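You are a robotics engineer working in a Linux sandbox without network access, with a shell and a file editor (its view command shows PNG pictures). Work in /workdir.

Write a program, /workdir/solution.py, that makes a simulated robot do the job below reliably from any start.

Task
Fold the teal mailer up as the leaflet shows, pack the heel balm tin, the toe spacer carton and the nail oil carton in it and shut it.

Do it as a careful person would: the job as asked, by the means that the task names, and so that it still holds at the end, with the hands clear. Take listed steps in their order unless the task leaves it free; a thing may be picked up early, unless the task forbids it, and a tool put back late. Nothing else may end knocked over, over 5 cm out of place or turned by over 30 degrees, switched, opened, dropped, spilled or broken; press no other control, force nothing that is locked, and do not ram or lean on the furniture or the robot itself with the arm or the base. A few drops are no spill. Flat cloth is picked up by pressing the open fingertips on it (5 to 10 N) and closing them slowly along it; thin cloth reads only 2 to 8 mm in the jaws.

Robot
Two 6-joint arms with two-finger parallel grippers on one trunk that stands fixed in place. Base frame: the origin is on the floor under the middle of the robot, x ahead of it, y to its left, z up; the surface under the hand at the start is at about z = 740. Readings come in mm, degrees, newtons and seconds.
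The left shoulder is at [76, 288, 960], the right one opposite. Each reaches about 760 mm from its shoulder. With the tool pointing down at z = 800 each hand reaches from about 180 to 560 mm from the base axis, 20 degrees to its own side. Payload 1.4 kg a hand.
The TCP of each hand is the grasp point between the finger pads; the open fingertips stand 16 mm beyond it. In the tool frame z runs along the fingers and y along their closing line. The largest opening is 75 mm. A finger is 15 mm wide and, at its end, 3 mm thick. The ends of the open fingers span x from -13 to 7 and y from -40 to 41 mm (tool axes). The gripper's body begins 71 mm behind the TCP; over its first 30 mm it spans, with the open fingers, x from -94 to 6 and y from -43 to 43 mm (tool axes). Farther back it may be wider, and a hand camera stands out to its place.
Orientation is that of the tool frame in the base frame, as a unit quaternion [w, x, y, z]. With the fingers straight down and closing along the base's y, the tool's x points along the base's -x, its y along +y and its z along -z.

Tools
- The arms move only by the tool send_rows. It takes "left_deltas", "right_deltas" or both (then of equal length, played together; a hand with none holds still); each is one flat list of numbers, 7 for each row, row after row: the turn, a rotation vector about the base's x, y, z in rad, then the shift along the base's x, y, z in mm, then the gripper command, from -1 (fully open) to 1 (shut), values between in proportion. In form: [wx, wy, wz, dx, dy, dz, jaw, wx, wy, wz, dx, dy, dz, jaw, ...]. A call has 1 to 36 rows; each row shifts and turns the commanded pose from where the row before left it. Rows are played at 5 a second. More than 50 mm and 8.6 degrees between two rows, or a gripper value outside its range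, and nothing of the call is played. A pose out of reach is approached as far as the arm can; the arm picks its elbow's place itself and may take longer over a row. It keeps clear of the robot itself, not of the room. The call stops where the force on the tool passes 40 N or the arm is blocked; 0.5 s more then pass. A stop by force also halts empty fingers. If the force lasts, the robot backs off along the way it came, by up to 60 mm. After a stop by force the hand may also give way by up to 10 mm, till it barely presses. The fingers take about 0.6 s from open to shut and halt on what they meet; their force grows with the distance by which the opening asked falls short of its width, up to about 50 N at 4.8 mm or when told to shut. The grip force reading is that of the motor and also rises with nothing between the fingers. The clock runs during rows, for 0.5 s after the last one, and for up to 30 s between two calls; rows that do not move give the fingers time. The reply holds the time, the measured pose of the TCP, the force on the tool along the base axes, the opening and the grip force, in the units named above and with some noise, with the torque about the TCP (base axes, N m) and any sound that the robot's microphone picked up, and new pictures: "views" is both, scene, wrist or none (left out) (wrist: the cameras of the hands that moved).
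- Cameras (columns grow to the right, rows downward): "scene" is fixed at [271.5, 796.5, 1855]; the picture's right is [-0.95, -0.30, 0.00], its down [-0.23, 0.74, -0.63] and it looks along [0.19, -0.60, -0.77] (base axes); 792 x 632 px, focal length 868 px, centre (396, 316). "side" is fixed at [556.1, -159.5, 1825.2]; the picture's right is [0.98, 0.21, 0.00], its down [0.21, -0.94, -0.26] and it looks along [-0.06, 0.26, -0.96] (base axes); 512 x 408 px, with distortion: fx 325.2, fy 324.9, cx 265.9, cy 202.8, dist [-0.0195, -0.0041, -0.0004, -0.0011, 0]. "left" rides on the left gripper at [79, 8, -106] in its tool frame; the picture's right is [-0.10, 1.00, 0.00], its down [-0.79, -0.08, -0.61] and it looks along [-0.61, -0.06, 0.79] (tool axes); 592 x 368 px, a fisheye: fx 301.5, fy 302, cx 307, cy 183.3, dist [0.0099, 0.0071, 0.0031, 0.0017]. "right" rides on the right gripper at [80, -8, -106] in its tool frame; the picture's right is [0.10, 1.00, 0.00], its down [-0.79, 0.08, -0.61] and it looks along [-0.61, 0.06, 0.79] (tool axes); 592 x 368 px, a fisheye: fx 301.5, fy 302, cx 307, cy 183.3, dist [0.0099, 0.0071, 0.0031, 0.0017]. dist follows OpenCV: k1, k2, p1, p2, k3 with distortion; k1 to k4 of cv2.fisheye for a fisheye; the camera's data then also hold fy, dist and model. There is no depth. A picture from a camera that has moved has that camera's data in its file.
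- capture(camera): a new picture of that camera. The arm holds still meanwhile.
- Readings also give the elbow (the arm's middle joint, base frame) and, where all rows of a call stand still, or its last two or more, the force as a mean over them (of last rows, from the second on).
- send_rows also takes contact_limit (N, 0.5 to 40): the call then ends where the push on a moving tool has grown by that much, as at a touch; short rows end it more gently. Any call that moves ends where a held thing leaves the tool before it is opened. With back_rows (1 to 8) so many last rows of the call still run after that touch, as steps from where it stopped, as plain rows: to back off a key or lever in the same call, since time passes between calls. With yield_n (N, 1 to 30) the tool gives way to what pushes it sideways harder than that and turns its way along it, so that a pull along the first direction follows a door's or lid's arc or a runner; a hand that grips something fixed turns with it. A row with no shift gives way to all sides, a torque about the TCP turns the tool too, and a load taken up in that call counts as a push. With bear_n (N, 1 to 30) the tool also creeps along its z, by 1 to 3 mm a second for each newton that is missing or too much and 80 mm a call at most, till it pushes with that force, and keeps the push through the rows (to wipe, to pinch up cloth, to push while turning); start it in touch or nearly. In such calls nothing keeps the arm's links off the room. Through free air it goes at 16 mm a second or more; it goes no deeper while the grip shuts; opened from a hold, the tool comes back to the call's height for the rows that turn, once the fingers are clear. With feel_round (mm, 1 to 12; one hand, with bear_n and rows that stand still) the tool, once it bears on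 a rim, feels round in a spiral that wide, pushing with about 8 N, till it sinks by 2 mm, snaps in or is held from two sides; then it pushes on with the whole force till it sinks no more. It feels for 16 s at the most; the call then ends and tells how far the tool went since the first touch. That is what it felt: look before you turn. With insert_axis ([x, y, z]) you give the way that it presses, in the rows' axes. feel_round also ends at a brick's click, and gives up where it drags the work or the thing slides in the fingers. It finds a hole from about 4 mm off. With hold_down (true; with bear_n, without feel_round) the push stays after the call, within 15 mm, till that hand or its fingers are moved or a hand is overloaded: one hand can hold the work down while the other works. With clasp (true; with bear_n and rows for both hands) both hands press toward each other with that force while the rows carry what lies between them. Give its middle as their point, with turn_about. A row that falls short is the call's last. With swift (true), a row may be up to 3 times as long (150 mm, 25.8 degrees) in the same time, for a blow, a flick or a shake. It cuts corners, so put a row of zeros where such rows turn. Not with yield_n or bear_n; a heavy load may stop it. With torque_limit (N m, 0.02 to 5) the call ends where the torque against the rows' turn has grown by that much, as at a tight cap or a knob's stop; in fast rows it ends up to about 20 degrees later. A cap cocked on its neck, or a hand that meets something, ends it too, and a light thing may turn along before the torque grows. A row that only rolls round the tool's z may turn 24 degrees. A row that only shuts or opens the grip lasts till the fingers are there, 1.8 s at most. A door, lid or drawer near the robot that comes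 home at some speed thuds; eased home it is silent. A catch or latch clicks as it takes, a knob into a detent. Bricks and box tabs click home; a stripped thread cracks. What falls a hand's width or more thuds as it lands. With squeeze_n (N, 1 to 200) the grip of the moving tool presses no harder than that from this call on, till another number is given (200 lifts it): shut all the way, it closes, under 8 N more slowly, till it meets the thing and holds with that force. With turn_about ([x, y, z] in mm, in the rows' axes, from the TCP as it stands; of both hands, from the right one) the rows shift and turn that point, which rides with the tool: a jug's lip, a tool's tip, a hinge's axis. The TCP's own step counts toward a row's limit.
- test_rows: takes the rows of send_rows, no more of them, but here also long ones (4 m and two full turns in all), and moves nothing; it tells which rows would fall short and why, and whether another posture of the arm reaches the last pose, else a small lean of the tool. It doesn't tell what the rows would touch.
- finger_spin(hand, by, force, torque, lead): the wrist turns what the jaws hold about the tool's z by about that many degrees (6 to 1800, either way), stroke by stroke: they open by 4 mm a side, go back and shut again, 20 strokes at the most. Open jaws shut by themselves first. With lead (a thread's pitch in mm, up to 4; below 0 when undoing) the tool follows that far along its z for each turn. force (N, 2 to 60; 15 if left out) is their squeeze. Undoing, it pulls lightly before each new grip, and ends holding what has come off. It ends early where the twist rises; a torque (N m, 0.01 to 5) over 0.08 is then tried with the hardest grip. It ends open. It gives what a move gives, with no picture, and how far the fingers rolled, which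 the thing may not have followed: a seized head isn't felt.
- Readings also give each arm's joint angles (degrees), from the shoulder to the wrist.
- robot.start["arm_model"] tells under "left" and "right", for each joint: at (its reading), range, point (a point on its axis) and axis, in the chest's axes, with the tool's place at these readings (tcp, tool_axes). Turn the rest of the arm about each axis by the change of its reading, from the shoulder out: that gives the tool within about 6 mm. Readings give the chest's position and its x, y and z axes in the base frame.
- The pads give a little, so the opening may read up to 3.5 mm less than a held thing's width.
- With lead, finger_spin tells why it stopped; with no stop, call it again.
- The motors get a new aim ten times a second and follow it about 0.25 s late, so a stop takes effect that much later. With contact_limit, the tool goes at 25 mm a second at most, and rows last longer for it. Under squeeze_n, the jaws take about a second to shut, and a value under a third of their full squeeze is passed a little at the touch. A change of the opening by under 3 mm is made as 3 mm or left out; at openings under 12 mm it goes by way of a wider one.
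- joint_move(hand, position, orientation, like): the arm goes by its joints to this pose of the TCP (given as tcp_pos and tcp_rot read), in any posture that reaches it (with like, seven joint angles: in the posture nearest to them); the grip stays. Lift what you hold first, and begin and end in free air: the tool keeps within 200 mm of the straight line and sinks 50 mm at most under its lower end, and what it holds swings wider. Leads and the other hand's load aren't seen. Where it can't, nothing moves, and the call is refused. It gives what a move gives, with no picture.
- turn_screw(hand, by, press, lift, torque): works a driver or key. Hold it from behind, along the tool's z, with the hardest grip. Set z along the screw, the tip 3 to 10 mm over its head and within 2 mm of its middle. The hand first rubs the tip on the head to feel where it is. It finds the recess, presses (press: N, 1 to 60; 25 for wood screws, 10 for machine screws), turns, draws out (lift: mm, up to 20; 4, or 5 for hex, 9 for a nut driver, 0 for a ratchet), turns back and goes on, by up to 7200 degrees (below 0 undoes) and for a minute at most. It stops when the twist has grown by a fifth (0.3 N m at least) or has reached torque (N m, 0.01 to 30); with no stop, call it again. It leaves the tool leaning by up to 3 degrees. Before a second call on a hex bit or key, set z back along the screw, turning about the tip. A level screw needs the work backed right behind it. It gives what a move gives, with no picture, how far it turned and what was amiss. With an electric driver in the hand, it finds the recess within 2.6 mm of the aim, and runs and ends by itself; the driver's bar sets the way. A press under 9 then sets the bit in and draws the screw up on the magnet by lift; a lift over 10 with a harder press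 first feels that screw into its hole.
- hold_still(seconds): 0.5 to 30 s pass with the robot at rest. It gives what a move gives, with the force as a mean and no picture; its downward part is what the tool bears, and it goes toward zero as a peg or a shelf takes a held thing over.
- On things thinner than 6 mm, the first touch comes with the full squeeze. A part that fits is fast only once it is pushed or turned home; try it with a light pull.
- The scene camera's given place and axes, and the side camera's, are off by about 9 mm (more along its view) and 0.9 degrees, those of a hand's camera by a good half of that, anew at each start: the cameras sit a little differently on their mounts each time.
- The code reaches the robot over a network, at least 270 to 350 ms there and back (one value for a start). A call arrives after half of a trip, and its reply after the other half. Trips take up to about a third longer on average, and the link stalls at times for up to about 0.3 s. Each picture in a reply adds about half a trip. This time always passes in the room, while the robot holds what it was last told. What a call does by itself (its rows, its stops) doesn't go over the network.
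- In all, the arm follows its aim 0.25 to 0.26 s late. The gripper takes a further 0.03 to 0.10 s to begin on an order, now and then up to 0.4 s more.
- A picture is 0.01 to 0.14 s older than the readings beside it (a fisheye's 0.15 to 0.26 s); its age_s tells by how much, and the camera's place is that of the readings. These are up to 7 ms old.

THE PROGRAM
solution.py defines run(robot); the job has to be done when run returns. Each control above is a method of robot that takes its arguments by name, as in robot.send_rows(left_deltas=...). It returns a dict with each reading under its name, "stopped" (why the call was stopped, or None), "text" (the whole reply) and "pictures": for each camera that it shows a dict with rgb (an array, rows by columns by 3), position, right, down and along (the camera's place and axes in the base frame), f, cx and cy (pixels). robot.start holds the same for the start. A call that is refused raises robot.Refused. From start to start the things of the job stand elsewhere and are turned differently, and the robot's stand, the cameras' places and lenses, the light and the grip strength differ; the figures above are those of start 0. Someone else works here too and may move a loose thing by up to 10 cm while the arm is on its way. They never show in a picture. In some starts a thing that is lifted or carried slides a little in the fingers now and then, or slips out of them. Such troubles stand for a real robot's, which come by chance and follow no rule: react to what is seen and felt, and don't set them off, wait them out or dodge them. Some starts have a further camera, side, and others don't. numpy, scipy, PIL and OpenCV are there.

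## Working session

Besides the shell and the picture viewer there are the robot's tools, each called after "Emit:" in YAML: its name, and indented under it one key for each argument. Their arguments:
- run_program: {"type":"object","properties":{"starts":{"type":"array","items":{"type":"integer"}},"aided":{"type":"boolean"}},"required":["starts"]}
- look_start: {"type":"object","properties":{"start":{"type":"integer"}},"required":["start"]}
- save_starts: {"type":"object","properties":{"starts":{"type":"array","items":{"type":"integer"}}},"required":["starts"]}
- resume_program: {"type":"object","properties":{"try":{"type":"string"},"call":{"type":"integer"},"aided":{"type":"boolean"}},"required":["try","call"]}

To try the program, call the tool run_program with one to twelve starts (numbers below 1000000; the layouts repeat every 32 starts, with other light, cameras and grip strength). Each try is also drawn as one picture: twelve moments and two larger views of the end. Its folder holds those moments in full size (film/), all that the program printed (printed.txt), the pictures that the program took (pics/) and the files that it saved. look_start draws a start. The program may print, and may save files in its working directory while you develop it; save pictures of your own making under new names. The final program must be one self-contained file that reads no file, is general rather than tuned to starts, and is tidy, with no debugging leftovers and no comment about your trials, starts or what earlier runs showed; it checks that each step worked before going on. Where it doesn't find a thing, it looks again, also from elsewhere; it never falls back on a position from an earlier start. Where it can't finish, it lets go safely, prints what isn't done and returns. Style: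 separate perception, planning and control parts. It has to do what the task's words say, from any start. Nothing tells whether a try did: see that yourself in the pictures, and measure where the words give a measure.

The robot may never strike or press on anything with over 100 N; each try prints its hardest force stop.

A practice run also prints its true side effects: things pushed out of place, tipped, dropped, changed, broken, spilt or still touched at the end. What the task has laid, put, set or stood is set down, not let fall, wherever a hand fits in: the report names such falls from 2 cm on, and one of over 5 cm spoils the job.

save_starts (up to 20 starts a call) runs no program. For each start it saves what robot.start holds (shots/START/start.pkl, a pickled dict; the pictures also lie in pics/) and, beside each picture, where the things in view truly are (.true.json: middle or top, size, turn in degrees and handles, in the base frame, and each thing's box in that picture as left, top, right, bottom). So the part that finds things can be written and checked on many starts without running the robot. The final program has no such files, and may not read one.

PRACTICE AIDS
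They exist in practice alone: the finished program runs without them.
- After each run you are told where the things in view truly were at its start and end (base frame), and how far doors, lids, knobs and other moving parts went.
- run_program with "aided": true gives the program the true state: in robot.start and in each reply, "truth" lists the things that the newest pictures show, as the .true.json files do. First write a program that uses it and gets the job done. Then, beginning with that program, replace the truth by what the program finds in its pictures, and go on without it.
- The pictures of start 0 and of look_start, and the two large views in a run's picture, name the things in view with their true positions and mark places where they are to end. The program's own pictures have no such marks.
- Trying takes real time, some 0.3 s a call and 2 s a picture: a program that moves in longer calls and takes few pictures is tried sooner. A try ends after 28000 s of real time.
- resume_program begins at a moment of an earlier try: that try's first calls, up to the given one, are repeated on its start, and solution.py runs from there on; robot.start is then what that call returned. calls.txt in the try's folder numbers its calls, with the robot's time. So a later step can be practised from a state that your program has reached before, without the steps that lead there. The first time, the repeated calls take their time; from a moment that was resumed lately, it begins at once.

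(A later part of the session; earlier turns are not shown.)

```bash
cd /workdir && cat src/50_plan.py src/60_control.py
```

```text
# ======================================================================
# Planning: hand poses, rehearsal of a move, choice of its postures
# ======================================================================

PARK = vec(-25, 5, 87, 78, 110, -22)
ANYHOW, FROM_OUTSIDE = 1, 2


class Trouble(Exception):
    """A step did not go as it should."""


class Way:
    """A waypoint: the tool's `point` is to be `at` a place, with axes R.

    What is left out stays as it was.  `force` is the push that the hand is to
    exert, `shut` tells the fingers to squeeze (`opening` is then what they are
    expected to reach), `touch` tells which panels the fingers may lie
    against, and how, and `folds` the crease angles that are expected there.
    """

    KEPT = ('at', 'R', 'point', 'opening', 'shut', 'force', 'touch')

    def __init__(self, at=None, R=None, point=None, opening=None, shut=None, force=None,
                 touch=None, folds=None, place=None, frame=None, step=25., turn=6., rows=1):
        self.at, self.R, self.point, self.opening = at, R, point, opening
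        self.shut, self.force, self.touch = shut, force, touch
        self.folds, self.place, self.frame = folds or {}, place, frame
        self.step, self.turn, self.rows = step, turn, rows

    def following(self, last, place):
        """This waypoint in the robot's frame, filled in from the one before."""
        turn, origin = frame_of(place if self.frame is None else self.frame)
        full = Way(step=self.step, turn=self.turn, rows=self.rows)
        for key in self.KEPT:
            value = getattr(self, key)
            if value is None:
                value = getattr(last, key)
            elif key in ('at', 'R', 'force'):
                value = turn @ value + (origin if key == 'at' else 0.)
            setattr(full, key, value)
        return full

    def tcp(self):
        return self.at - self.R @ self.point


def free_way(hand, q, opening):
    *_, p, R = forward(hand, q)
    return Way(p + R @ TIP, R, TIP, opening, False, np.zeros(3), {})


class Track:
    """The poses on the way from one full waypoint to the next."""

    def __init__(self, a, b, coarse=False):
        swing = turn_of(b.R @ a.R.T)
        length, angle = np.linalg.norm(b.at - a.at), np.linalg.norm(swing)
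        if coarse:
            count = max(length / 30., angle / 15., 1.)
        else:
            count = max(length / b.step, angle / b.turn, np.linalg.norm(b.force - a.force) / 3.,
                        b.rows)
        self.share = share = np.arange(1., np.ceil(count) + 1.) / np.ceil(count)
        self.R = np.array([rotation(swing * t) @ a.R for t in share])
        self.point, self.force = self.between(a.point, b.point), self.between(a.force, b.force)
        self.p = self.between(a.at, b.at) - apply(self.R, self.point)
        self.opening = self.between(a.opening, b.opening)

    def between(self, a, b):
        return a + np.multiply.outer(self.share, b - a)


class Block:
    """Something on the table that the hands and the mailer have to keep clear of."""

    def __init__(self, place, half, top):
        self.place, self.half, self.top = np.array(place, float), np.array(half, float), top

    def gap(self, points):
        turn, origin = frame_of(self.place)
        local = (points - origin) @ turn
        beside = np.maximum(np.abs(local[..., :2]) - self.half, 0.)
        return np.sqrt((beside ** 2).sum(-1) + np.maximum(local[..., 2] - self.top, 0.) ** 2)


class Item(Block):
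    """One of the things to be packed; its long side lies along its yaw."""

    def __init__(self, name, colour, half, height, squeeze=None):
        super().__init__((0., 0., 0.), half, height)
        self.name, self.colour, self.height, self.squeeze = name, colour, height, squeeze

    @property
    def bottom(self):
        return self.top - self.height


def room_around(balls, places, frames, blocks, touch=None):
    """Room between an arm and each of: mailer, table, other things, trunk; per posture.

    Toward the fingertips less room is asked for, and none at the tips themselves.
    """
    turn = rz(places[:, 2])
    local = (balls[:, :-5] - np.c_[places[:, :2], np.full(len(places), TABLE_Z)][:, None]) @ turn
    beside, before = offsets_from_panels(local, frames)
    gaps = np.hypot(beside, before) - CARD / 2 - RADII[:-5]
    if touch is not None:
        pose, panel = np.nonzero(touch)
        behind = np.where((beside[pose, panel] < 1.) & (touch[pose, panel] == FROM_OUTSIDE)[:, None],
                          7. - before[pose, panel] - RADII[:-5], 99.)
        gaps[pose, panel] = np.where(IS_FINGER[:-5], behind, gaps[pose, panel])
    counted = FROM_TIP[:-5] > 10.
    scale = np.clip(FROM_TIP[:-5] / 50., 0.25, 1.)
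    near = [gaps.min(1), local[..., 2] - RADII[:-5], np.full(local.shape[:2], 99.)]
    for block in blocks:
        near[2] = np.minimum(near[2], block.gap(balls[:, :-5]) - RADII[:-5])
    return np.c_[np.stack([(g / scale)[:, counted].min(1) for g in near], 1),
                 gap_to_trunk(balls).min(1)]


class Mover:
    """What rehearsing a move and making it have in common."""

    def __init__(self, box, stance, blocks):
        self.box, self.stance, self.blocks = box, stance, blocks
        self.grips, self.carrying = {}, False

    def advance(self, hand, way, coarse=False):
        """Takes over a waypoint; gives the track to it and the mailer as it was before."""
        before = Mailer(self.box.place, self.box.angles)
        if way.place is not None:
            self.box.place = np.array(way.place, float)
        for name, angle in way.folds.items():
            self.box[name] = angle
        last, self.stance[hand] = self.stance[hand], way.following(self.stance[hand], self.box.place)
        return Track(last, self.stance[hand], coarse), before

    def here(self, hand):
        """Place of the hand's tool point and its axes, in the mailer's frame."""
        turn, origin = frame_of(self.box.place)
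        return (self.stance[hand].at - origin) @ turn, turn.T @ self.stance[hand].R


class Rehearsal(Mover):
    """Goes through a move in thought and tells how much room it leaves."""

    def __init__(self, start):
        super().__init__(Mailer(start.box.place, start.box.angles), dict(start.stance), list(start.blocks))
        self.grips, self.samples = dict(start.grips), []

    def note(self, places, angles, moving=None, track=None):
        sample, n = {'places': places, 'angles': angles}, len(places)
        for hand, way in self.stance.items():
            touch = np.zeros((n, len(PANELS)), int)
            for name, how in way.touch.items():
                touch[:, INDEX[name]] = how
            if hand == moving:
                sample[hand] = track.p, track.R, track.opening, track.point, track.force, touch
            else:
                standing = way.tcp(), way.R, way.opening, way.point, way.force
                sample[hand] = *(np.array([part] * n, float) for part in standing), touch
        self.samples.append(sample)

    def reach(self, hand, way):
        self.stance[hand] = way.following(free_way(hand, PARK, self.stance[hand].opening), self.box.place)
        self.imagine({})

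    def move(self, hand, *ways, **_):
        for way in ways:
            track, before = self.advance(hand, way, coarse=True)
            self.note(track.between(before.place, self.box.place),
                      track.between(before.angles, self.box.angles), hand, track)

    def park(self, hand):
        self.stance[hand] = free_way(hand, PARK, self.stance[hand].opening)

    def imagine(self, folds):
        """Also asks for room with the creases at these angles."""
        self.note(self.box.place[None].copy(), self.box.folded(folds).angles[None])

    def look(self, *_, **__):
        pass

    def push_home(self, *_, **__):
        pass

    def until_clicks(self, _, attempts):
        return attempts[:1]

    def check_grip(self, *_, **__):
        pass

    def margins(self):
        """For each pose: the room of each arm (limits, four kinds of gap), then between the arms."""
        places, angles = (np.concatenate([s[key] for s in self.samples]) for key in ('places', 'angles'))
        frames = panel_frames(angles)
        columns, commanded = [], []
        for hand in SIDE:
            p, R, opening, point, force, touch = map(np.concatenate, zip(*(s[hand] for s in self.samples)))
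            q, margin = inverse(hand, p, R)
            balls = arm_balls(hand, q, opening) + (p - forward(hand, q)[4])[:, None]
            room = room_around(balls, places, frames, self.blocks, touch)
            hard = np.linalg.norm(force, axis=1) > 5.
            if hard.any():
                q = q[hard] + wind_up(hand, q[hard], point[hard], force[hard])
                balls[hard] = arm_balls(hand, q, opening[hard])
                margin[hard] = np.minimum(margin[hard], np.minimum(q - JOINT_LOW, JOINT_HIGH - q).min(1))
                room[hard, -1] = gap_to_trunk(balls[hard]).min(1)
            columns += [2. * margin[:, None], room]
            commanded.append(balls)
        return np.hstack(columns + [gap_between_arms(*commanded)[:, None]])


def tunable(**limits):
    """Marks a move whose named arguments may be chosen: (least, usual, most) for each."""
    def mark(move):
        move.limits = limits
        return move
    return mark


def rate(start, move, choice):
    """A smooth measure of the room that a move leaves, and the least room."""
    rehearsal = Rehearsal(start)
    move(rehearsal, **choice)
    margins = rehearsal.margins()
    least = margins.min()
    return least - 4. * np.log(np.exp((least - margins) / 4.).sum(1).mean()), least


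def tune(start, move, options, enough=10., trials=160):
    """The arguments for a move, near to those of one of the options, that leave room; and that room."""
    random = np.random.default_rng(0)
    names = list(move.limits)
    low, usual, high = np.array([move.limits[name] for name in names], float).T
    rated = []
    for option in options:
        choice = {**dict(zip(names, usual)), **option}
        rated.append((*rate(start, move, choice), choice))
        if rated[-1][1] >= enough:
            return choice, rated[-1][1]
    best = None
    for score, least, choice in sorted(rated, key=lambda r: -r[0])[:3]:
        values = first = vec(*(choice[name] for name in names))
        spread = 0.08
        for _ in range(trials):
            change = random.normal(0., spread, len(names)) * (high - low)
            if random.random() < .2:
                change = (first - values) * random.random()
            varied = np.clip(values + change * (random.random(len(names)) < 0.4), low, high)
            trial = {**choice, **dict(zip(names, varied))}
            new_score, new_least = rate(start, move, trial)
            new_score -= 8. * (((varied - first) / (high - low)) ** 2).sum()
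            spread = np.clip(spread * (1.3 if new_score > score else 0.96), 0.02, 0.2)
            if new_score > score:
                score, least, choice, values = new_score, new_least, trial, varied
            if least >= enough:
                return choice, least
        if best is None or least > best[1]:
            best = choice, least
    return best


def free_route(start, hand, q_from, q_to, opening, bulk):
    """Postures by which an arm gets through free air from one posture to another."""
    other = start.stance[OTHER[hand]]
    other_balls = arm_balls(OTHER[hand], inverse(OTHER[hand], other.tcp(), other.R)[0][None],
                            vec(other.opening))
    R, p = panel_frames(start.box.angles)

    def room(q):
        n = len(q)
        balls = arm_balls(hand, q, np.full(n, opening))
        frames = np.broadcast_to(R, (n,) + R.shape), np.broadcast_to(p, (n,) + p.shape)
        around = room_around(balls, np.tile(start.box.place, (n, 1)), frames, start.blocks)
        tips = balls[:, FROM_TIP < 1.]
        turn, origin = frame_of(start.box.place)
        beside = np.hypot(*offsets_from_panels((tips - origin) @ turn, frames)).min((1, 2)) - bulk
        return np.c_[around, tips[..., 2].min(1) - TABLE_Z - bulk, beside, gap_between_arms(balls, other_balls)].min(1)

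    nodes = [q_from, q_to, PARK]
    random = np.random.default_rng(0)
    for q in (q_from, q_to, (q_from + q_to) / 2):
        *_, tcp, axes = forward(hand, q)
        shifts = [60 * Z, 120 * Z, 190 * Z, -60 * axes[:, 2], -120 * axes[:, 2]]
        shifts += list(random.normal(0., 70., (14, 3)) + 70 * Z)
        lifted, margin = inverse(hand, tcp + np.array(shifts), np.tile(axes, (len(shifts), 1, 1)))
        nodes += list(lifted[margin > 3.]) + [(q + PARK) / 2 + random.normal(0., 10., 6) for _ in range(4)]
    nodes = np.clip(nodes, JOINT_LOW + 2., JOINT_HIGH - 2.)
    nodes[:2] = q_from, q_to
    own = room(nodes)
    tcp = forward(hand, nodes)[4]
    length = (np.linalg.norm(tcp[:, None] - tcp, axis=2)
              + 3. * np.abs(nodes[:, None] - nodes).max(2) + 30.)
    for asked in (25., 12., 4.):
        cost = length.copy()
        unfit = np.nonzero(own[2:] < asked)[0] + 2
        cost[unfit] = cost[:, unfit] = np.inf
        checked = set()
        while True:
            route = shortest_route(cost)
            if route is None:
                break
            for i, j in zip(route, route[1:]):
                if (i, j) not in checked:
                    checked.add((i, j))
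                    share = np.linspace(0., 1., int(length[i, j] / 15.) + 2)
                    need = np.minimum(np.minimum(own[i] - 4. + 0.1 * share * length[i, j],
                                                 own[j] - 4. + 0.1 * (1. - share) * length[i, j]), asked)
                    if (room(nodes[i] + share[:, None] * (nodes[j] - nodes[i])) < need).any():
                        cost[i, j] = cost[j, i] = np.inf
                        break
            else:
                return nodes[route]
    raise Trouble(f'the {hand} arm finds no free way')


def shortest_route(cost):
    """Cheapest chain of nodes from node 0 to node 1, or None."""
    total, came_from = cost[0].copy(), np.zeros(len(cost), int)
    total[0] = 0.
    for _ in range(4):
        via = total[:, None] + cost
        better = via.min(0) < total
        came_from[better], total[better] = via.argmin(0)[better], via.min(0)[better]
    if not np.isfinite(total[1]):
        return None
    route = [1]
    while route[-1]:
        route.append(int(came_from[route[-1]]))
    return route[::-1]


# ======================================================================
# Control: the real arms
# ======================================================================

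JOINT_FRICTION = vec(.3, .65, .45, .3, .4, .4)           # degrees of lag
FLEX = 0.25                                              # mm per N that the readings don't show
HARDEST_GRIP = 200.


class Hands(Mover):
    """Moves the soft arms along waypoints, making up for friction, load and offsets."""

    def __init__(self, robot, sight):
        super().__init__(None, {}, [])
        self.robot, self.sight, self.reading = robot, sight, robot.start
        self.commanded, self.aim, self.lag, self.trim = {}, {}, {}, {}
        self.clicks = 0
        for hand in SIDE:
            self.start_afresh(hand)

    def read_pose(self, hand):
        return (vec(*self.reading[hand + '_tcp_pos']), from_quaternion(self.reading[hand + '_tcp_rot']))

    def read_joints(self, hand):
        return inverse(hand, *self.read_pose(hand))[0]

    def start_afresh(self, hand):
        """Takes the measured pose for the commanded one."""
        self.commanded[hand] = self.read_pose(hand)
        self.aim[hand] = self.read_joints(hand)
        self.lag[hand], self.trim[hand] = np.zeros(6), np.zeros(6)
        self.stance[hand] = free_way(hand, self.aim[hand] + self.sight.offsets[hand],
                                     self.reading[hand + '_width'])

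    def restate(self):
        """Brings the stances in line with what is now known of the joints' offsets."""
        for hand, way in self.stance.items():
            *_, p, way.R = forward(hand, self.aim[hand] + self.sight.offsets[hand])
            way.at = p + way.R @ way.point

    def command_for(self, hand, q, jaw, push=0.):
        """The pose and grip to command for the arm to get to the true joint angles q."""
        aim = q - self.sight.offsets[hand]
        self.lag[hand] = np.clip(self.lag[hand] + 3. * (aim - self.aim[hand]),
                                 -JOINT_FRICTION, JOINT_FRICTION)
        self.aim[hand] = aim
        asked = np.clip(aim + self.lag[hand] + self.trim[hand] + push, JOINT_LOW + .3, JOINT_HIGH - .3)
        return *forward(hand, asked)[4:], jaw

    def rows_through(self, commands):
        """Rows for each hand's list of commands, and the number of the command that each row serves."""
        rows, numbers, last = {hand: [] for hand in commands}, [], dict(self.commanded)
        for number, poses in enumerate(zip(*commands.values())):
            steps = {}
            for hand, (p, R, jaw) in zip(commands, poses):
                steps[hand] = turn_of(R @ last[hand][1].T), p - last[hand][0], jaw
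                last[hand] = p, R
            count = 1 + int(max(max(np.linalg.norm(swing) / 8.4, np.linalg.norm(shift) / 48.)
                                for swing, shift, _ in steps.values()))
            numbers += [number] * count
            for hand, (swing, shift, jaw) in steps.items():
                rows[hand] += [[*np.radians(swing / count), *(shift / count), jaw]] * count
        return rows, numbers

    def send(self, commands, **options):
        """Plays commands.  Card that slides out of the fingers is no reason to break off."""
        (rows, numbers), first, slips = self.rows_through(commands), 0, 0
        while first < len(numbers):
            deltas = {hand + '_deltas': np.ravel(rows[hand][first:first + 36]).tolist() for hand in rows}
            self.reading = self.robot.send_rows(**deltas, views='none', **options)
            text, stopped = self.reading['text'], self.reading['stopped']
            self.clicks += text.count('click')
            if stopped and 'left the tool' in text and not self.carrying and slips < 4:
                row = min(first + int(re.search(r'row (\d+)', text).group(1)), len(numbers))
                commands = {hand: rest[numbers[row - 1]:] for hand, rest in commands.items()}
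                count = numbers[-1] + 1 - numbers[row - 1]
                for hand in SIDE:
                    commands.setdefault(hand, [(*self.commanded[hand], self.jaw(hand))] * count)
                    self.commanded[hand] = self.read_pose(hand)
                (rows, numbers), first, slips = self.rows_through(commands), 0, slips + 1
            elif stopped or any(float(mm) > 12. for mm in re.findall(r'short by ([\d.]+) mm', text)):
                for hand in SIDE if stopped else commands:
                    self.start_afresh(hand)
                raise Trouble(f"the {' and '.join(commands)} arm was stopped: {stopped or 'out of reach'}")
            else:
                first += 36
        self.commanded.update({hand: done[-1][:2] for hand, done in commands.items()})

    def move(self, hand, *ways, still=0, squeeze=None, brace=0.):
        """With brace, the other hand meets that share of the level push as it comes."""
        commands, forces = {hand: []}, []
        for way in ways:
            track, _ = self.advance(hand, way)
            postures, _ = inverse(hand, track.p, track.R)
            pushes = wind_up(hand, postures, track.point, track.force)
            commands[hand] += [self.command_for(hand, q, self.jaw(hand, opening), push)
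                               for q, push, opening in zip(postures, pushes, track.opening)]
            forces += list(track.force)
        if brace:
            other = OTHER[hand]
            way, q = self.stance[other], self.aim[other] + self.sight.offsets[other]
            pushes = wind_up(other, q[None], way.point[None], way.force - brace * np.array(forces) * (X + Y))
            commands[other] = [self.command_for(other, q, self.jaw(other), push) for push in pushes]
        self.send({h: c + c[-1:] * still for h, c in commands.items()},
                  **({'squeeze_n': squeeze} if squeeze else {}))

    def jaw(self, hand, opening=None):
        way = self.stance[hand]
        opening = way.opening if opening is None else opening
        return 1. if way.shut else float(np.clip(1. - 2. * opening / OPEN, -1., 1.))

    def travel(self, hand, goal):
        """Goes through free air to a full waypoint."""
        q_to, _ = inverse(hand, goal.tcp(), goal.R)
        route = free_route(self, hand, self.aim[hand] + self.sight.offsets[hand], q_to,
                           max(goal.opening, self.stance[hand].opening), 45. * self.carrying)
        self.stance[hand] = goal
        commands = []
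        for a, b in zip(route, route[1:]):
            fine = a + np.linspace(0., 1., 9)[:, None] * (b - a)
            *_, p, R = forward(hand, fine)
            count = max(8. * np.linalg.norm(np.diff(p, axis=0), axis=1).max() / 42.,
                        8. * max(np.linalg.norm(turn_of(m)) for m in R[1:] @ transposed(R[:-1])) / 7.6)
            for share in np.arange(1., int(count) + 2.) / (int(count) + 1.):
                commands.append(self.command_for(hand, a + share * (b - a), self.jaw(hand)))
        self.send({hand: commands + commands[-1:] * 2})
        if np.abs(self.aim[hand] - self.read_joints(hand)).max() > 1.5:
            self.send({hand: commands[-1:] * 3})
        error = np.clip(self.aim[hand] - self.read_joints(hand), -1.5, 1.5)
        self.trim[hand] += error - np.clip(error, -.3, .3)

    def reach(self, hand, way):
        self.travel(hand, way.following(free_way(hand, PARK, self.stance[hand].opening), self.box.place))

    def park(self, hand):
        self.travel(hand, free_way(hand, PARK, self.stance[hand].opening))

    def shortfall(self, hand):
        """From where the hand's tool point truly is to where it is to be."""
        way = self.stance[hand]
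        *_, p, R = forward(hand, self.read_joints(hand) + self.sight.offsets[hand])
        return way.at - (p + R @ way.point - FLEX * way.force)

    def push_home(self, hand, direction, most=14.):
        """Pushes harder until the tool point has got as far as it is to go in this direction."""
        turn, _ = frame_of(self.box.place)
        for _ in range(4):
            missing = self.shortfall(hand) @ turn @ direction
            force = self.stance[hand].force @ turn
            if missing < 1. or force @ direction >= most:
                break
            self.move(hand, Way(force=force + direction * min(0.25 * missing, 3.)), still=1)

    def until_clicks(self, count, attempts):
        """Hands out the attempts until so many clicks have been heard since the last time."""
        for attempt in attempts:
            if self.clicks >= count:
                break
            yield attempt
        heard, self.clicks = self.clicks, 0
        if heard < count:
            raise Trouble('the tabs do not click home')

    def check_grip(self, hand, low, high):
        width = self.reading[hand + '_width']
        if not low <= width <= high:
            raise Trouble(f'the {hand} fingers stand {width:.0f} mm apart, not {low:.0f} to {high:.0f}')

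    def imagine(self, folds):
        pass

    def look(self, *hands):
        self.sight.update(self, hands)
        self.restate()
```

```bash
cd /workdir && cat src/55_moves.py
```

```text
# ======================================================================
# Planning: the moves
# ======================================================================

NO_FORCE = np.zeros(3)


def rest_after(angle):
    """Where a crease comes to rest after it was folded this far."""
    return max(0.56 * (angle - 7.), 0.)


def posture(lean_u, lean_v, camera):
    """Tool axes: the hand leans over the mailer by these angles, its camera toward an azimuth."""
    return rotation(vec(-lean_v, lean_u, 0.)) @ rz(camera + 180.) @ DOWN


def tip_corner(R, direction):
    """The point of the shut fingertips that leads in this direction."""
    d = direction @ R
    return vec(.5 + 6.5 * np.tanh(8. * d[0]), 3. * np.tanh(8. * d[1]), 16.)


class Fork:
    """The two fingers astride a panel's free edge, closing across its crease.

    The outer finger is the one beyond the edge.  `camera` (1 or -1) is the side
    of the hand's camera and `lean` the hand's lean along the crease, toward it.
    """

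    def __init__(self, name, camera, lean, along):
        panel = PANELS[INDEX[name]]
        self.azimuth, self.camera, self.lean = panel.inward, camera, lean
        self.inward = heading(panel.inward)
        self.crease = panel.crease + along * panel.axis + CARD / 2 * Z
        self.length = ((panel.crease - panel.corners) @ self.inward).max()

    def axes(self, tilt):
        """The hand leans outward, over the free edge, by tilt."""
        return (rz(self.azimuth) @ ry(-tilt) @ rx(-self.camera * self.lean)
                @ rz(180. + 90. * self.camera) @ DOWN)

    def outer(self, opening):
        return vec(.5 + 6.5 * np.tanh(self.lean / 5.), -self.camera * opening / 2, 16.)

    def inner(self, opening):
        return self.outer(-opening)

    def ray(self, angle):
        return sin(angle) * Z - cos(angle) * self.inward

    def on_panel(self, angle, radius):
        return self.crease + radius * self.ray(angle)


@tunable(lean=(-35, 3, 35), along=(-75, -50, 75))
def pry_up(m, hand, name, camera, lean, along, tilt):
    """Lifts a flat panel: one finger pins the crease, the other pinches the edge and rises."""
    fork = Fork(name, camera, lean, along)
    foot = fork.on_panel(0., -7.) + CARD / 2 * Z
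    m.reach(hand, Way(foot + 35 * Z, fork.axes(3.), fork.inner(OPEN), OPEN, touch={name: ANYHOW}))
    m.look(hand)
    m.move(hand, Way(foot + 6 * Z, step=10.), Way(foot, step=2.), Way(force=-16 * Z), still=1)
    m.move(hand, Way(force=2 * fork.inward - 16 * Z, shut=True), still=5, squeeze=10.)
    m.check_grip(hand, fork.length - 8., OPEN - 2.)
    m.move(hand, Way(R=fork.axes(-10.), turn=2., folds={name: 12.}),
           Way(R=fork.axes(-tilt), turn=3., folds={name: tilt}))
    rest = rest_after(tilt + 2.)
    m.move(hand, Way(R=fork.axes(-rest), turn=5., folds={name: rest}), Way(force=-5 * Z, shut=False, rows=2),
           Way(foot + 5 * Z, force=NO_FORCE), Way(foot + 35 * Z))


def take_hold(m, hand, name, fork, tilt, deepest=46.):
    """Clamps a raised panel between the fingers; gives the grip's distance from the crease."""
    def layout():
        angle = m.box[name]
        slant = min(tilt, 90. - angle)
        return angle, slant, min(deepest, fork.length * sin(angle) / cos(slant))

    def outer_at(angle):
        return fork.on_panel(angle, fork.length) - depth * fork.ray(90. - slant) - CARD / 2 * fork.inward

    def spanned(angle):
        return CARD + min(depth * np.tan(np.radians(90. - slant - angle)), fork.length * cos(angle))

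    start, slant, depth = layout()
    wide = min(spanned(start) + 26., OPEN)
    m.reach(hand, Way(outer_at(start) - 12 * fork.inward + (depth + 15.) * fork.ray(90. - slant),
                      fork.axes(slant), fork.outer(wide), wide, touch=dict.fromkeys(m.box.in_line(name), ANYHOW)))
    m.look(hand)
    start, slant, depth = layout()
    wide = min(spanned(start) + 26., OPEN)
    beside = outer_at(start) - 12 * fork.inward
    narrow = spanned(start) + 3.
    m.move(hand, Way(beside + (depth + 10.) * fork.ray(90. - slant), fork.axes(slant), fork.outer(wide), wide),
           Way(beside, step=10.), Way(outer_at(start), step=6.),
           Way(point=fork.outer(narrow), opening=narrow, rows=3), Way(shut=True, force=-2 * Z),
           still=3, squeeze=HARDEST_GRIP)
    m.move(hand, *(Way(outer_at(a), point=fork.outer(spanned(a)), opening=spanned(a), folds={name: a},
                       force=-4 * Z, step=8.) for a in np.linspace(start, 90. - slant, 4)), still=1)
    m.check_grip(hand, 0.3, 9.)
    return fork.length - depth


def clamped(name, fork, radius, angle, **more):
    """The waypoint at which the clamped panel stands at this angle."""
    return Way(fork.on_panel(angle, radius), fork.axes(90. - angle), fork.outer(0.),
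               folds={name: angle}, **more)


def swing_to(m, name, fork, radius, angle, **more):
    count = int(abs(angle - m.box[name]) / 15.) + 1
    return [clamped(name, fork, radius, a, **more) for a in np.linspace(m.box[name], angle, count + 1)[1:]]


def let_go(m, hand, name, fork, radius, tilt, rest):
    angle = max(rest, 90. - tilt)
    m.move(hand, *swing_to(m, name, fork, radius, angle, force=-2 * Z))
    wide = min(24. + fork.length * sin(angle - rest), OPEN)
    spot = fork.on_panel(angle, radius) + 10 * fork.ray(angle + 90.)
    m.move(hand, Way(spot + 8 * Z, point=fork.inner(wide), opening=wide, shut=False, force=NO_FORCE,
                     rows=4, folds={name: rest}),
           Way(spot + (fork.length - radius + 20.) * fork.ray(angle), step=15.))


@tunable(lean=(-45, 10, 45), along=(-70, 0, 70), tilt=(5, 13, 35))
def hold(m, hand, camera, lean, along, tilt, route):
    """Takes the mailer by its front wall, slides it along a route of places and keeps hold of it."""
    fork = Fork('front', camera, lean, along)
    rest = max(m.box['front'], rest_after(86.))
    radius = take_hold(m, hand, 'front', fork, tilt, 46. if m.box['front'] < 60. else 36.)
    angle = max(86., rest)
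    m.move(hand, *swing_to(m, 'front', fork, radius, angle, force=-4 * Z),
           *(clamped('front', fork, radius, angle, force=-3 * Z, place=place, step=18., turn=5.)
             for place in route), Way(force=-6 * Z))
    m.grips[hand] = 'front', fork, radius, tilt, rest


def release(m, hand):
    let_go(m, hand, *m.grips.pop(hand))


@tunable(**hold.limits)
def carry(m, hand, **how):
    hold(m, hand, **how)
    release(m, hand)


@tunable(lean=(-30, 4, 30), along=(-50, 45, 50), tilt=(20, 20, 45))
def set_front_wall(m, hand, camera, lean, along, tilt, angle):
    """Folds the front wall so far over that it springs back to upright."""
    fork = Fork('front', camera, lean, along)
    radius = take_hold(m, hand, 'front', fork, tilt, 34.)
    m.move(hand, *swing_to(m, 'front', fork, radius, angle, force=-5 * Z), still=2)
    let_go(m, hand, 'front', fork, radius, tilt, rest_after(angle))


def press_down(m, hand, u, v, R, force, height=CARD):
    """Pins the mailer to the table with the shut fingertips."""
    spot = vec(u, v, height)
    m.reach(hand, Way(spot + 15 * Z - 25 * R[:, 2], R, tip_corner(R, -Z), 0.))
    m.look(hand)
    m.move(hand, Way(spot + 6 * Z, step=12.), Way(spot, step=3.), Way(force=-force * Z))


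def lift_off(m, hand, distance=40.):
    at, R = m.here(hand)
    m.move(hand, Way(force=NO_FORCE), Way(at + 10 * Z, step=10.), Way(at + 10 * Z - distance * R[:, 2]))


def fingertip_on(m, name, u, v, folds, R, force, **more):
    """The waypoint at which the shut fingertips have pushed a panel to these angles."""
    spot, normal = m.box.folded(folds).on_panel(name, u, v)
    return Way(spot - CARD / 2 * normal, R, tip_corner(R, normal), force=force * normal, folds=folds, **more)


@tunable(u=(-15, -15, 30), v=(25, 35, 65), lean_u=(-45, -14, 0), lean_v=(-30, 12, 30), camera=(40, 94, 140))
def pin_for_lid(m, u, v, lean_u, lean_v, camera):
    """The right hand pins the base where the lid won't meet it."""
    press_down(m, 'right', u, v, posture(lean_u, lean_v, camera), 22.)
    m.imagine({'back': 103., 'lid': 3.})


@tunable(lean=(-25, 0, 45), azimuth=(180, 185, 200))
def lift_lid(m, lean, azimuth, push=8., angle=55.):
    """The outer finger's pad bears on the far edge of a wing and takes it up by friction."""
    fork = Fork('back', -1, lean, 0.)
    fork.azimuth = azimuth
    inward, edge, wide, tilt = heading(azimuth), vec(230., 110., 0.), 45., 8.
    m.reach('left', Way(edge - 14 * inward + 30 * Z, fork.axes(tilt), fork.outer(wide), wide, touch={'left wing': ANYHOW}))
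    m.look('left')

    def lifted(wall, push, lift):
        folds = {'back': wall, 'lid': min(.7 * wall, 4. * lift)}
        spot, normal = m.box.folded(folds).on_panel('left wing', *edge[:2])
        toward = unit(vec(HALF_DEPTH, 65., 0.) - spot)
        return Way(spot, fork.axes(tilt - .5 * (wall + folds['lid'])), force=push * toward + lift * normal,
                   folds=folds, step=12.)

    m.move('left', Way(edge - 14 * inward + 8 * Z, step=10.), Way(edge - 14 * inward + Z, force=-4 * Z, step=2.),
           Way(edge + Z, force=4 * inward - 3 * Z, rows=4), Way(force=push * inward - 2 * Z, rows=2))
    m.move('left', *(lifted(wall, push, 1.8) for wall in (3., 9., 18., 30., 42., angle)),
           lifted(.7 * angle, push, .8), lifted(rest_after(angle - 15.), 0., 0.))
    at, R = m.here('left')
    m.move('left', Way(at - 15 * inward - 40 * R[:, 2]))


def behind_lid(m, lean, along, wall, u, moment):
    """The waypoint at which the left fingertips, behind the lid at u, hold the back wall at this angle."""
    R = Fork('back', -1, lean, 0.).axes(np.clip(132. - wall, 10., 52.))
    folds = {'back': wall, 'lid': moment / 30. * (u - 124.7) / (u - HALF_DEPTH)}
    return fingertip_on(m, 'lid', u, along, folds, R, moment / (u - HALF_DEPTH), step=18.)


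def get_behind_lid(m, lean, along, u):
    first = behind_lid(m, lean, along, m.box['back'], u, 0.)
    m.reach('left', Way(first.at + 55 * X - 18 * Z, first.R, first.point, 0., touch=dict.fromkeys(('tuck', 'lid', 'back'), ANYHOW)))
    m.look('left')
    m.move('left', Way(behind_lid(m, lean, along, m.box['back'], u, 0.).at - 22 * Z))


def leave_lid(m, lean, along, rest):
    last = behind_lid(m, lean, along, rest, 255. if rest < 65. else 170., 0.)
    m.move('left', last, Way(last.at + 45 * X - 5 * Z))


@tunable(lean=(-25, 16, 25), along=(10, 50, 60))
def raise_back_wall(m, lean, along):
    """With the base pinned, sweeps the lid over as far as the pinning hand allows."""
    get_behind_lid(m, lean, along, 280.)
    path = [(m.box['back'] + 15., 278.), (56., 270.), (72., 240.), (85., 205.), (95., 180.), (104., 165.)]
    m.move('left', *(behind_lid(m, lean, along, wall, u, 330.) for wall, u in path))
    m.move('left', behind_lid(m, lean, along, 90., 190., 200.), behind_lid(m, lean, along, 70., 230., 100.))
    leave_lid(m, lean, along, rest_after(92.))


@tunable(lean=(-25, 10, 25), along=(15, 51, 65), stop_lean_u=(-60, -48, -35), stop_lean_v=(-25, 12, 25),
         stop_camera=(40, 76, 140))
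def set_back_wall(m, lean, along, stop_lean_u, stop_lean_v, stop_camera, angle):
    """Folds the back wall so far over that it springs back to upright; the right hand stops the mailer."""
    R = posture(stop_lean_u, stop_lean_v, stop_camera)

    def stop():
        return m.box.on_panel('front', -HALF_DEPTH - 22., along)[0] - CARD / 2 * X

    m.reach('right', Way(stop() - 20 * X + 20 * Z, R, tip_corner(R, X), 0., touch={'front': ANYHOW}))
    m.look('right')
    m.move('right', Way(stop() - 10 * X), Way(stop(), step=5.), Way(force=X))
    get_behind_lid(m, lean, along, 255.)
    path = [(m.box['back'] + 9., 245., 60.), (72., 185., 120.), (82., 152., 180.), (95., 140., 250.),
            (115., 136., 330.), (137., 130., 380.)]
    m.move('left', *(behind_lid(m, lean, along, *row) for row in path))
    m.move('right', Way(stop() - 60 * X + 15 * Z, force=NO_FORCE))
    m.park('right')
    m.move('left', behind_lid(m, lean, along, angle, 126., 500.))
    m.push_home('left', m.box.on_panel('back', 126., along)[1], 12.)
    m.move('left', *(behind_lid(m, lean, along, wall, 135., moment) for wall, moment in ((135., 250.), (105., 100.))))
    leave_lid(m, lean, along, rest_after(angle - 12.))


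def sweep_limits(first, last):
    """Limits for the first and the last posture of a sweep (two leans and the camera's azimuth)."""
    ranges = {'u': (-55, 50), 'v': (-40, 65), 'camera': (60, 300)}
    return {f'{end}_{name}': (low, usual, high) for end, posture in (('first', first), ('last', last))
            for (name, (low, high)), usual in zip(ranges.items(), posture)}


def sweep(m, side, name, spots, moment, angle, postures, giving=0., brace=0.):
    """Folds a flap about an upright crease with the shut fingertips, from one posture to another."""
    hand, start = FLANK[side], m.box[name]
    first, last = (vec(*(postures[f'{end}_{part}'] for part in ('u', 'v', 'camera'))) for end in ('first', 'last'))
    radius = abs(spots[0][1] - PANELS[INDEX[name]].crease[1])
    parent = PANELS[INDEX[name]].parent
    upright = m.box[parent]

    def pushing(a, share=1.):
        done = np.clip(a / angle, 0., 1.)
        u, v, camera = first + done * (last - first)
        spot = spots[0] + done * (spots[1] - spots[0])
        folds = {name: a, parent: min(upright + share * giving * (cos(a) + .6), 92.)}
        return fingertip_on(m, name, *spot, folds, posture(u, side * v, side * camera),
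                            share * moment / radius, step=8.)

    clear = pushing(start - 22., 0.)
    m.reach(hand, Way(clear.at - 45 * clear.R[:, 2], clear.R, clear.point, 0., touch={name: FROM_OUTSIDE}))
    m.look(hand)
    start, upright = m.box[name], m.box[parent]
    m.move(hand, Way(pushing(start - 22., 0.).at, step=15.), pushing(start, 0.),
           *(pushing(a) for a in np.linspace(start, angle, 9)[1:]), still=1, brace=brace)
    rest = rest_after(angle)
    clear = pushing(rest - 20., 0.)
    m.move(hand, pushing(angle - 25., .6), pushing(angle - 50., .3), pushing(rest, 0.), Way(clear.at, clear.R, clear.point),
           Way(clear.at - 45 * clear.R[:, 2]), brace=brace)


@tunable(**sweep_limits((-9, 50, 95), (-1, 44, 128)))
def fold_front_ear(m, side, angle, **postures):
    spot = vec(-98., side * 145.)
    sweep(m, side, FLANK[side] + ' front ear', (spot, spot), 90., angle, postures)


@tunable(**sweep_limits((7, 56, 181), (-25, 26, 266)))
def fold_back_ear(m, side, angle, **postures):
    spots = vec(86., side * 147.), vec(98., side * 145.)
    sweep(m, side, FLANK[side] + ' back ear', spots, 90., angle, postures, giving=7.)


def tip_up(m, hand, side, angle):
    """The holding hand rolls the mailer about the lower edge of its own side."""
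    at, R = m.here(hand)
    pivot, turn = -side * HALF_WIDTH * Y, rx(side * angle)
    m.move(hand, Way(pivot + turn @ (at - pivot), turn @ R, force=-6 * Z * (angle < 0.), turn=3.))


@tunable(lean=(0, 34, 45), along=(-25, -8, 25), first_lean=(-10, 29, 45))
def roll_side_wall(m, side, lean, along, first_lean):
    """Raises a side wall, rolls it over the ears and pinches it until its tabs are in their slots."""
    hand = FLANK[side]
    outer, top, inner = (f'{hand} {part}' for part in ('outer', 'top', 'inner'))

    def fork(share):
        return Fork(outer, -side, first_lean + share * (lean - first_lean), 0.)

    def pushing(wall, roll, radius, tilt, opening, force):
        folds = {outer: wall, top: roll / 2, inner: roll / 2}
        spot, normal = m.box.folded(folds).on_panel(inner, along, side * (173.1 + radius))
        f = fork(min((wall + roll) / 150., 1.))
        return Way(spot - CARD / 2 * normal, f.axes(tilt), f.inner(opening + 6. * (roll < 90.)), opening,
                   force=force * normal, folds=folds, step=14.)

    m.look(hand)
    under = vec(along, side * 212., 12.)
    first = pushing(0., 0., 40., 52., 0., 0.)
    m.reach(hand, Way(under + vec(0., side * 50., 35.), first.R, first.point, 0., touch=dict.fromkeys((outer, top, inner, hand + ' front ear', hand + ' back ear'), ANYHOW)))
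    tip_up(m, OTHER[hand], side, 11.)
    m.move(hand, Way(under + side * 35 * Y, folds={outer: 20.}), Way(under))
    m.move(hand, pushing(28., 5., 42., 52., 0., 1.5))
    tip_up(m, OTHER[hand], side, -11.)
    m.move(hand, pushing(45., 8., 42., 52., 0., 1.7), pushing(65., 8., 38., 48., 0., 1.8), pushing(88., 10., 42., 35., 0., 2.))
    m.move(hand, pushing(92., 45., 47., 25., 60., 4.), pushing(92., 70., 47., 18., 70., 4.), pushing(91., 95., 47., 12., 64., 4.))

    def pinching(roll, tilt):
        way = pushing(90., roll, 47., tilt, 0., 0.)
        way.opening = (HALF_WIDTH + CARD / 2 - side * way.at[1]) / cos(tilt) + 2.
        way.point, way.force = fork(1.).inner(way.opening), 4. * cos(roll - 90.) * -Z - Z
        return way

    m.move(hand, pinching(115., 10.), pinching(135., 6.), pinching(155., 3.))
    astride = Way(vec(along, side * 99.8, 13.), fork(1.).axes(0.), fork(1.).inner(0.), 9., force=-2 * Z,
                  folds={top: 90., inner: 90.}, shut=True, rows=3)
    m.move(hand, Way(vec(along, side * 84., 13.), point=fork(1.).inner(23.), opening=23.))
    m.move(hand, astride, still=4, squeeze=HARDEST_GRIP)
    for squeeze in m.until_clicks(2, (11., 14., 9., 16.)):
        m.move(hand, Way(force=NO_FORCE), Way(opening=20., shut=False, rows=2),
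               Way(astride.at + 22 * Z), still=1)
        m.move(hand, Way(opening=9., shut=True), still=6, squeeze=squeeze)
        m.move(hand, Way(astride.at + 10 * Z, force=-(4. + squeeze) * Z), still=3)
    m.move(hand, Way(force=-6 * Z), still=2, squeeze=HARDEST_GRIP)


def open_and_leave(m, hand, opening=28., distance=75.):
    m.move(hand, Way(force=NO_FORCE), Way(opening=opening, shut=False, rows=3))
    at, R = m.here(hand)
    m.move(hand, Way(at - distance * R[:, 2]))


@tunable(lean_u=(0, 12, 45), lean_v=(10, 62, 65), camera=(60, 179, 300))
def stand_back_wall(m, side, lean_u, lean_v, camera):
    """Nudges the back wall on until its ears rest on the base."""
    hand, R = FLANK[side], posture(lean_u, side * lean_v, side * camera)

    def pushing(angle, force):
        return fingertip_on(m, 'back', 108., side * 88., {'back': angle}, R, force, step=8.)

    clear = pushing(m.box['back'], 0.)
    m.reach(hand, Way(clear.at + 18 * X - 40 * R[:, 2], R, clear.point, 0.,
                      touch=dict.fromkeys(('back', 'lid', hand + ' wing'), FROM_OUTSIDE)))
    m.look(hand)
    m.move(hand, Way(pushing(m.box['back'], 0.).at + 18 * X), pushing(m.box['back'], 0.), pushing(92., 3.), still=1)
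    m.move(hand, Way(pushing(90., 0.).at + 18 * X, force=NO_FORCE), Way(clear.at + 18 * X - 40 * R[:, 2]))


def set_hold(m, hand, angle):
    name, fork, radius, *_ = m.grips[hand]
    m.move(hand, clamped(name, fork, radius, angle))
```

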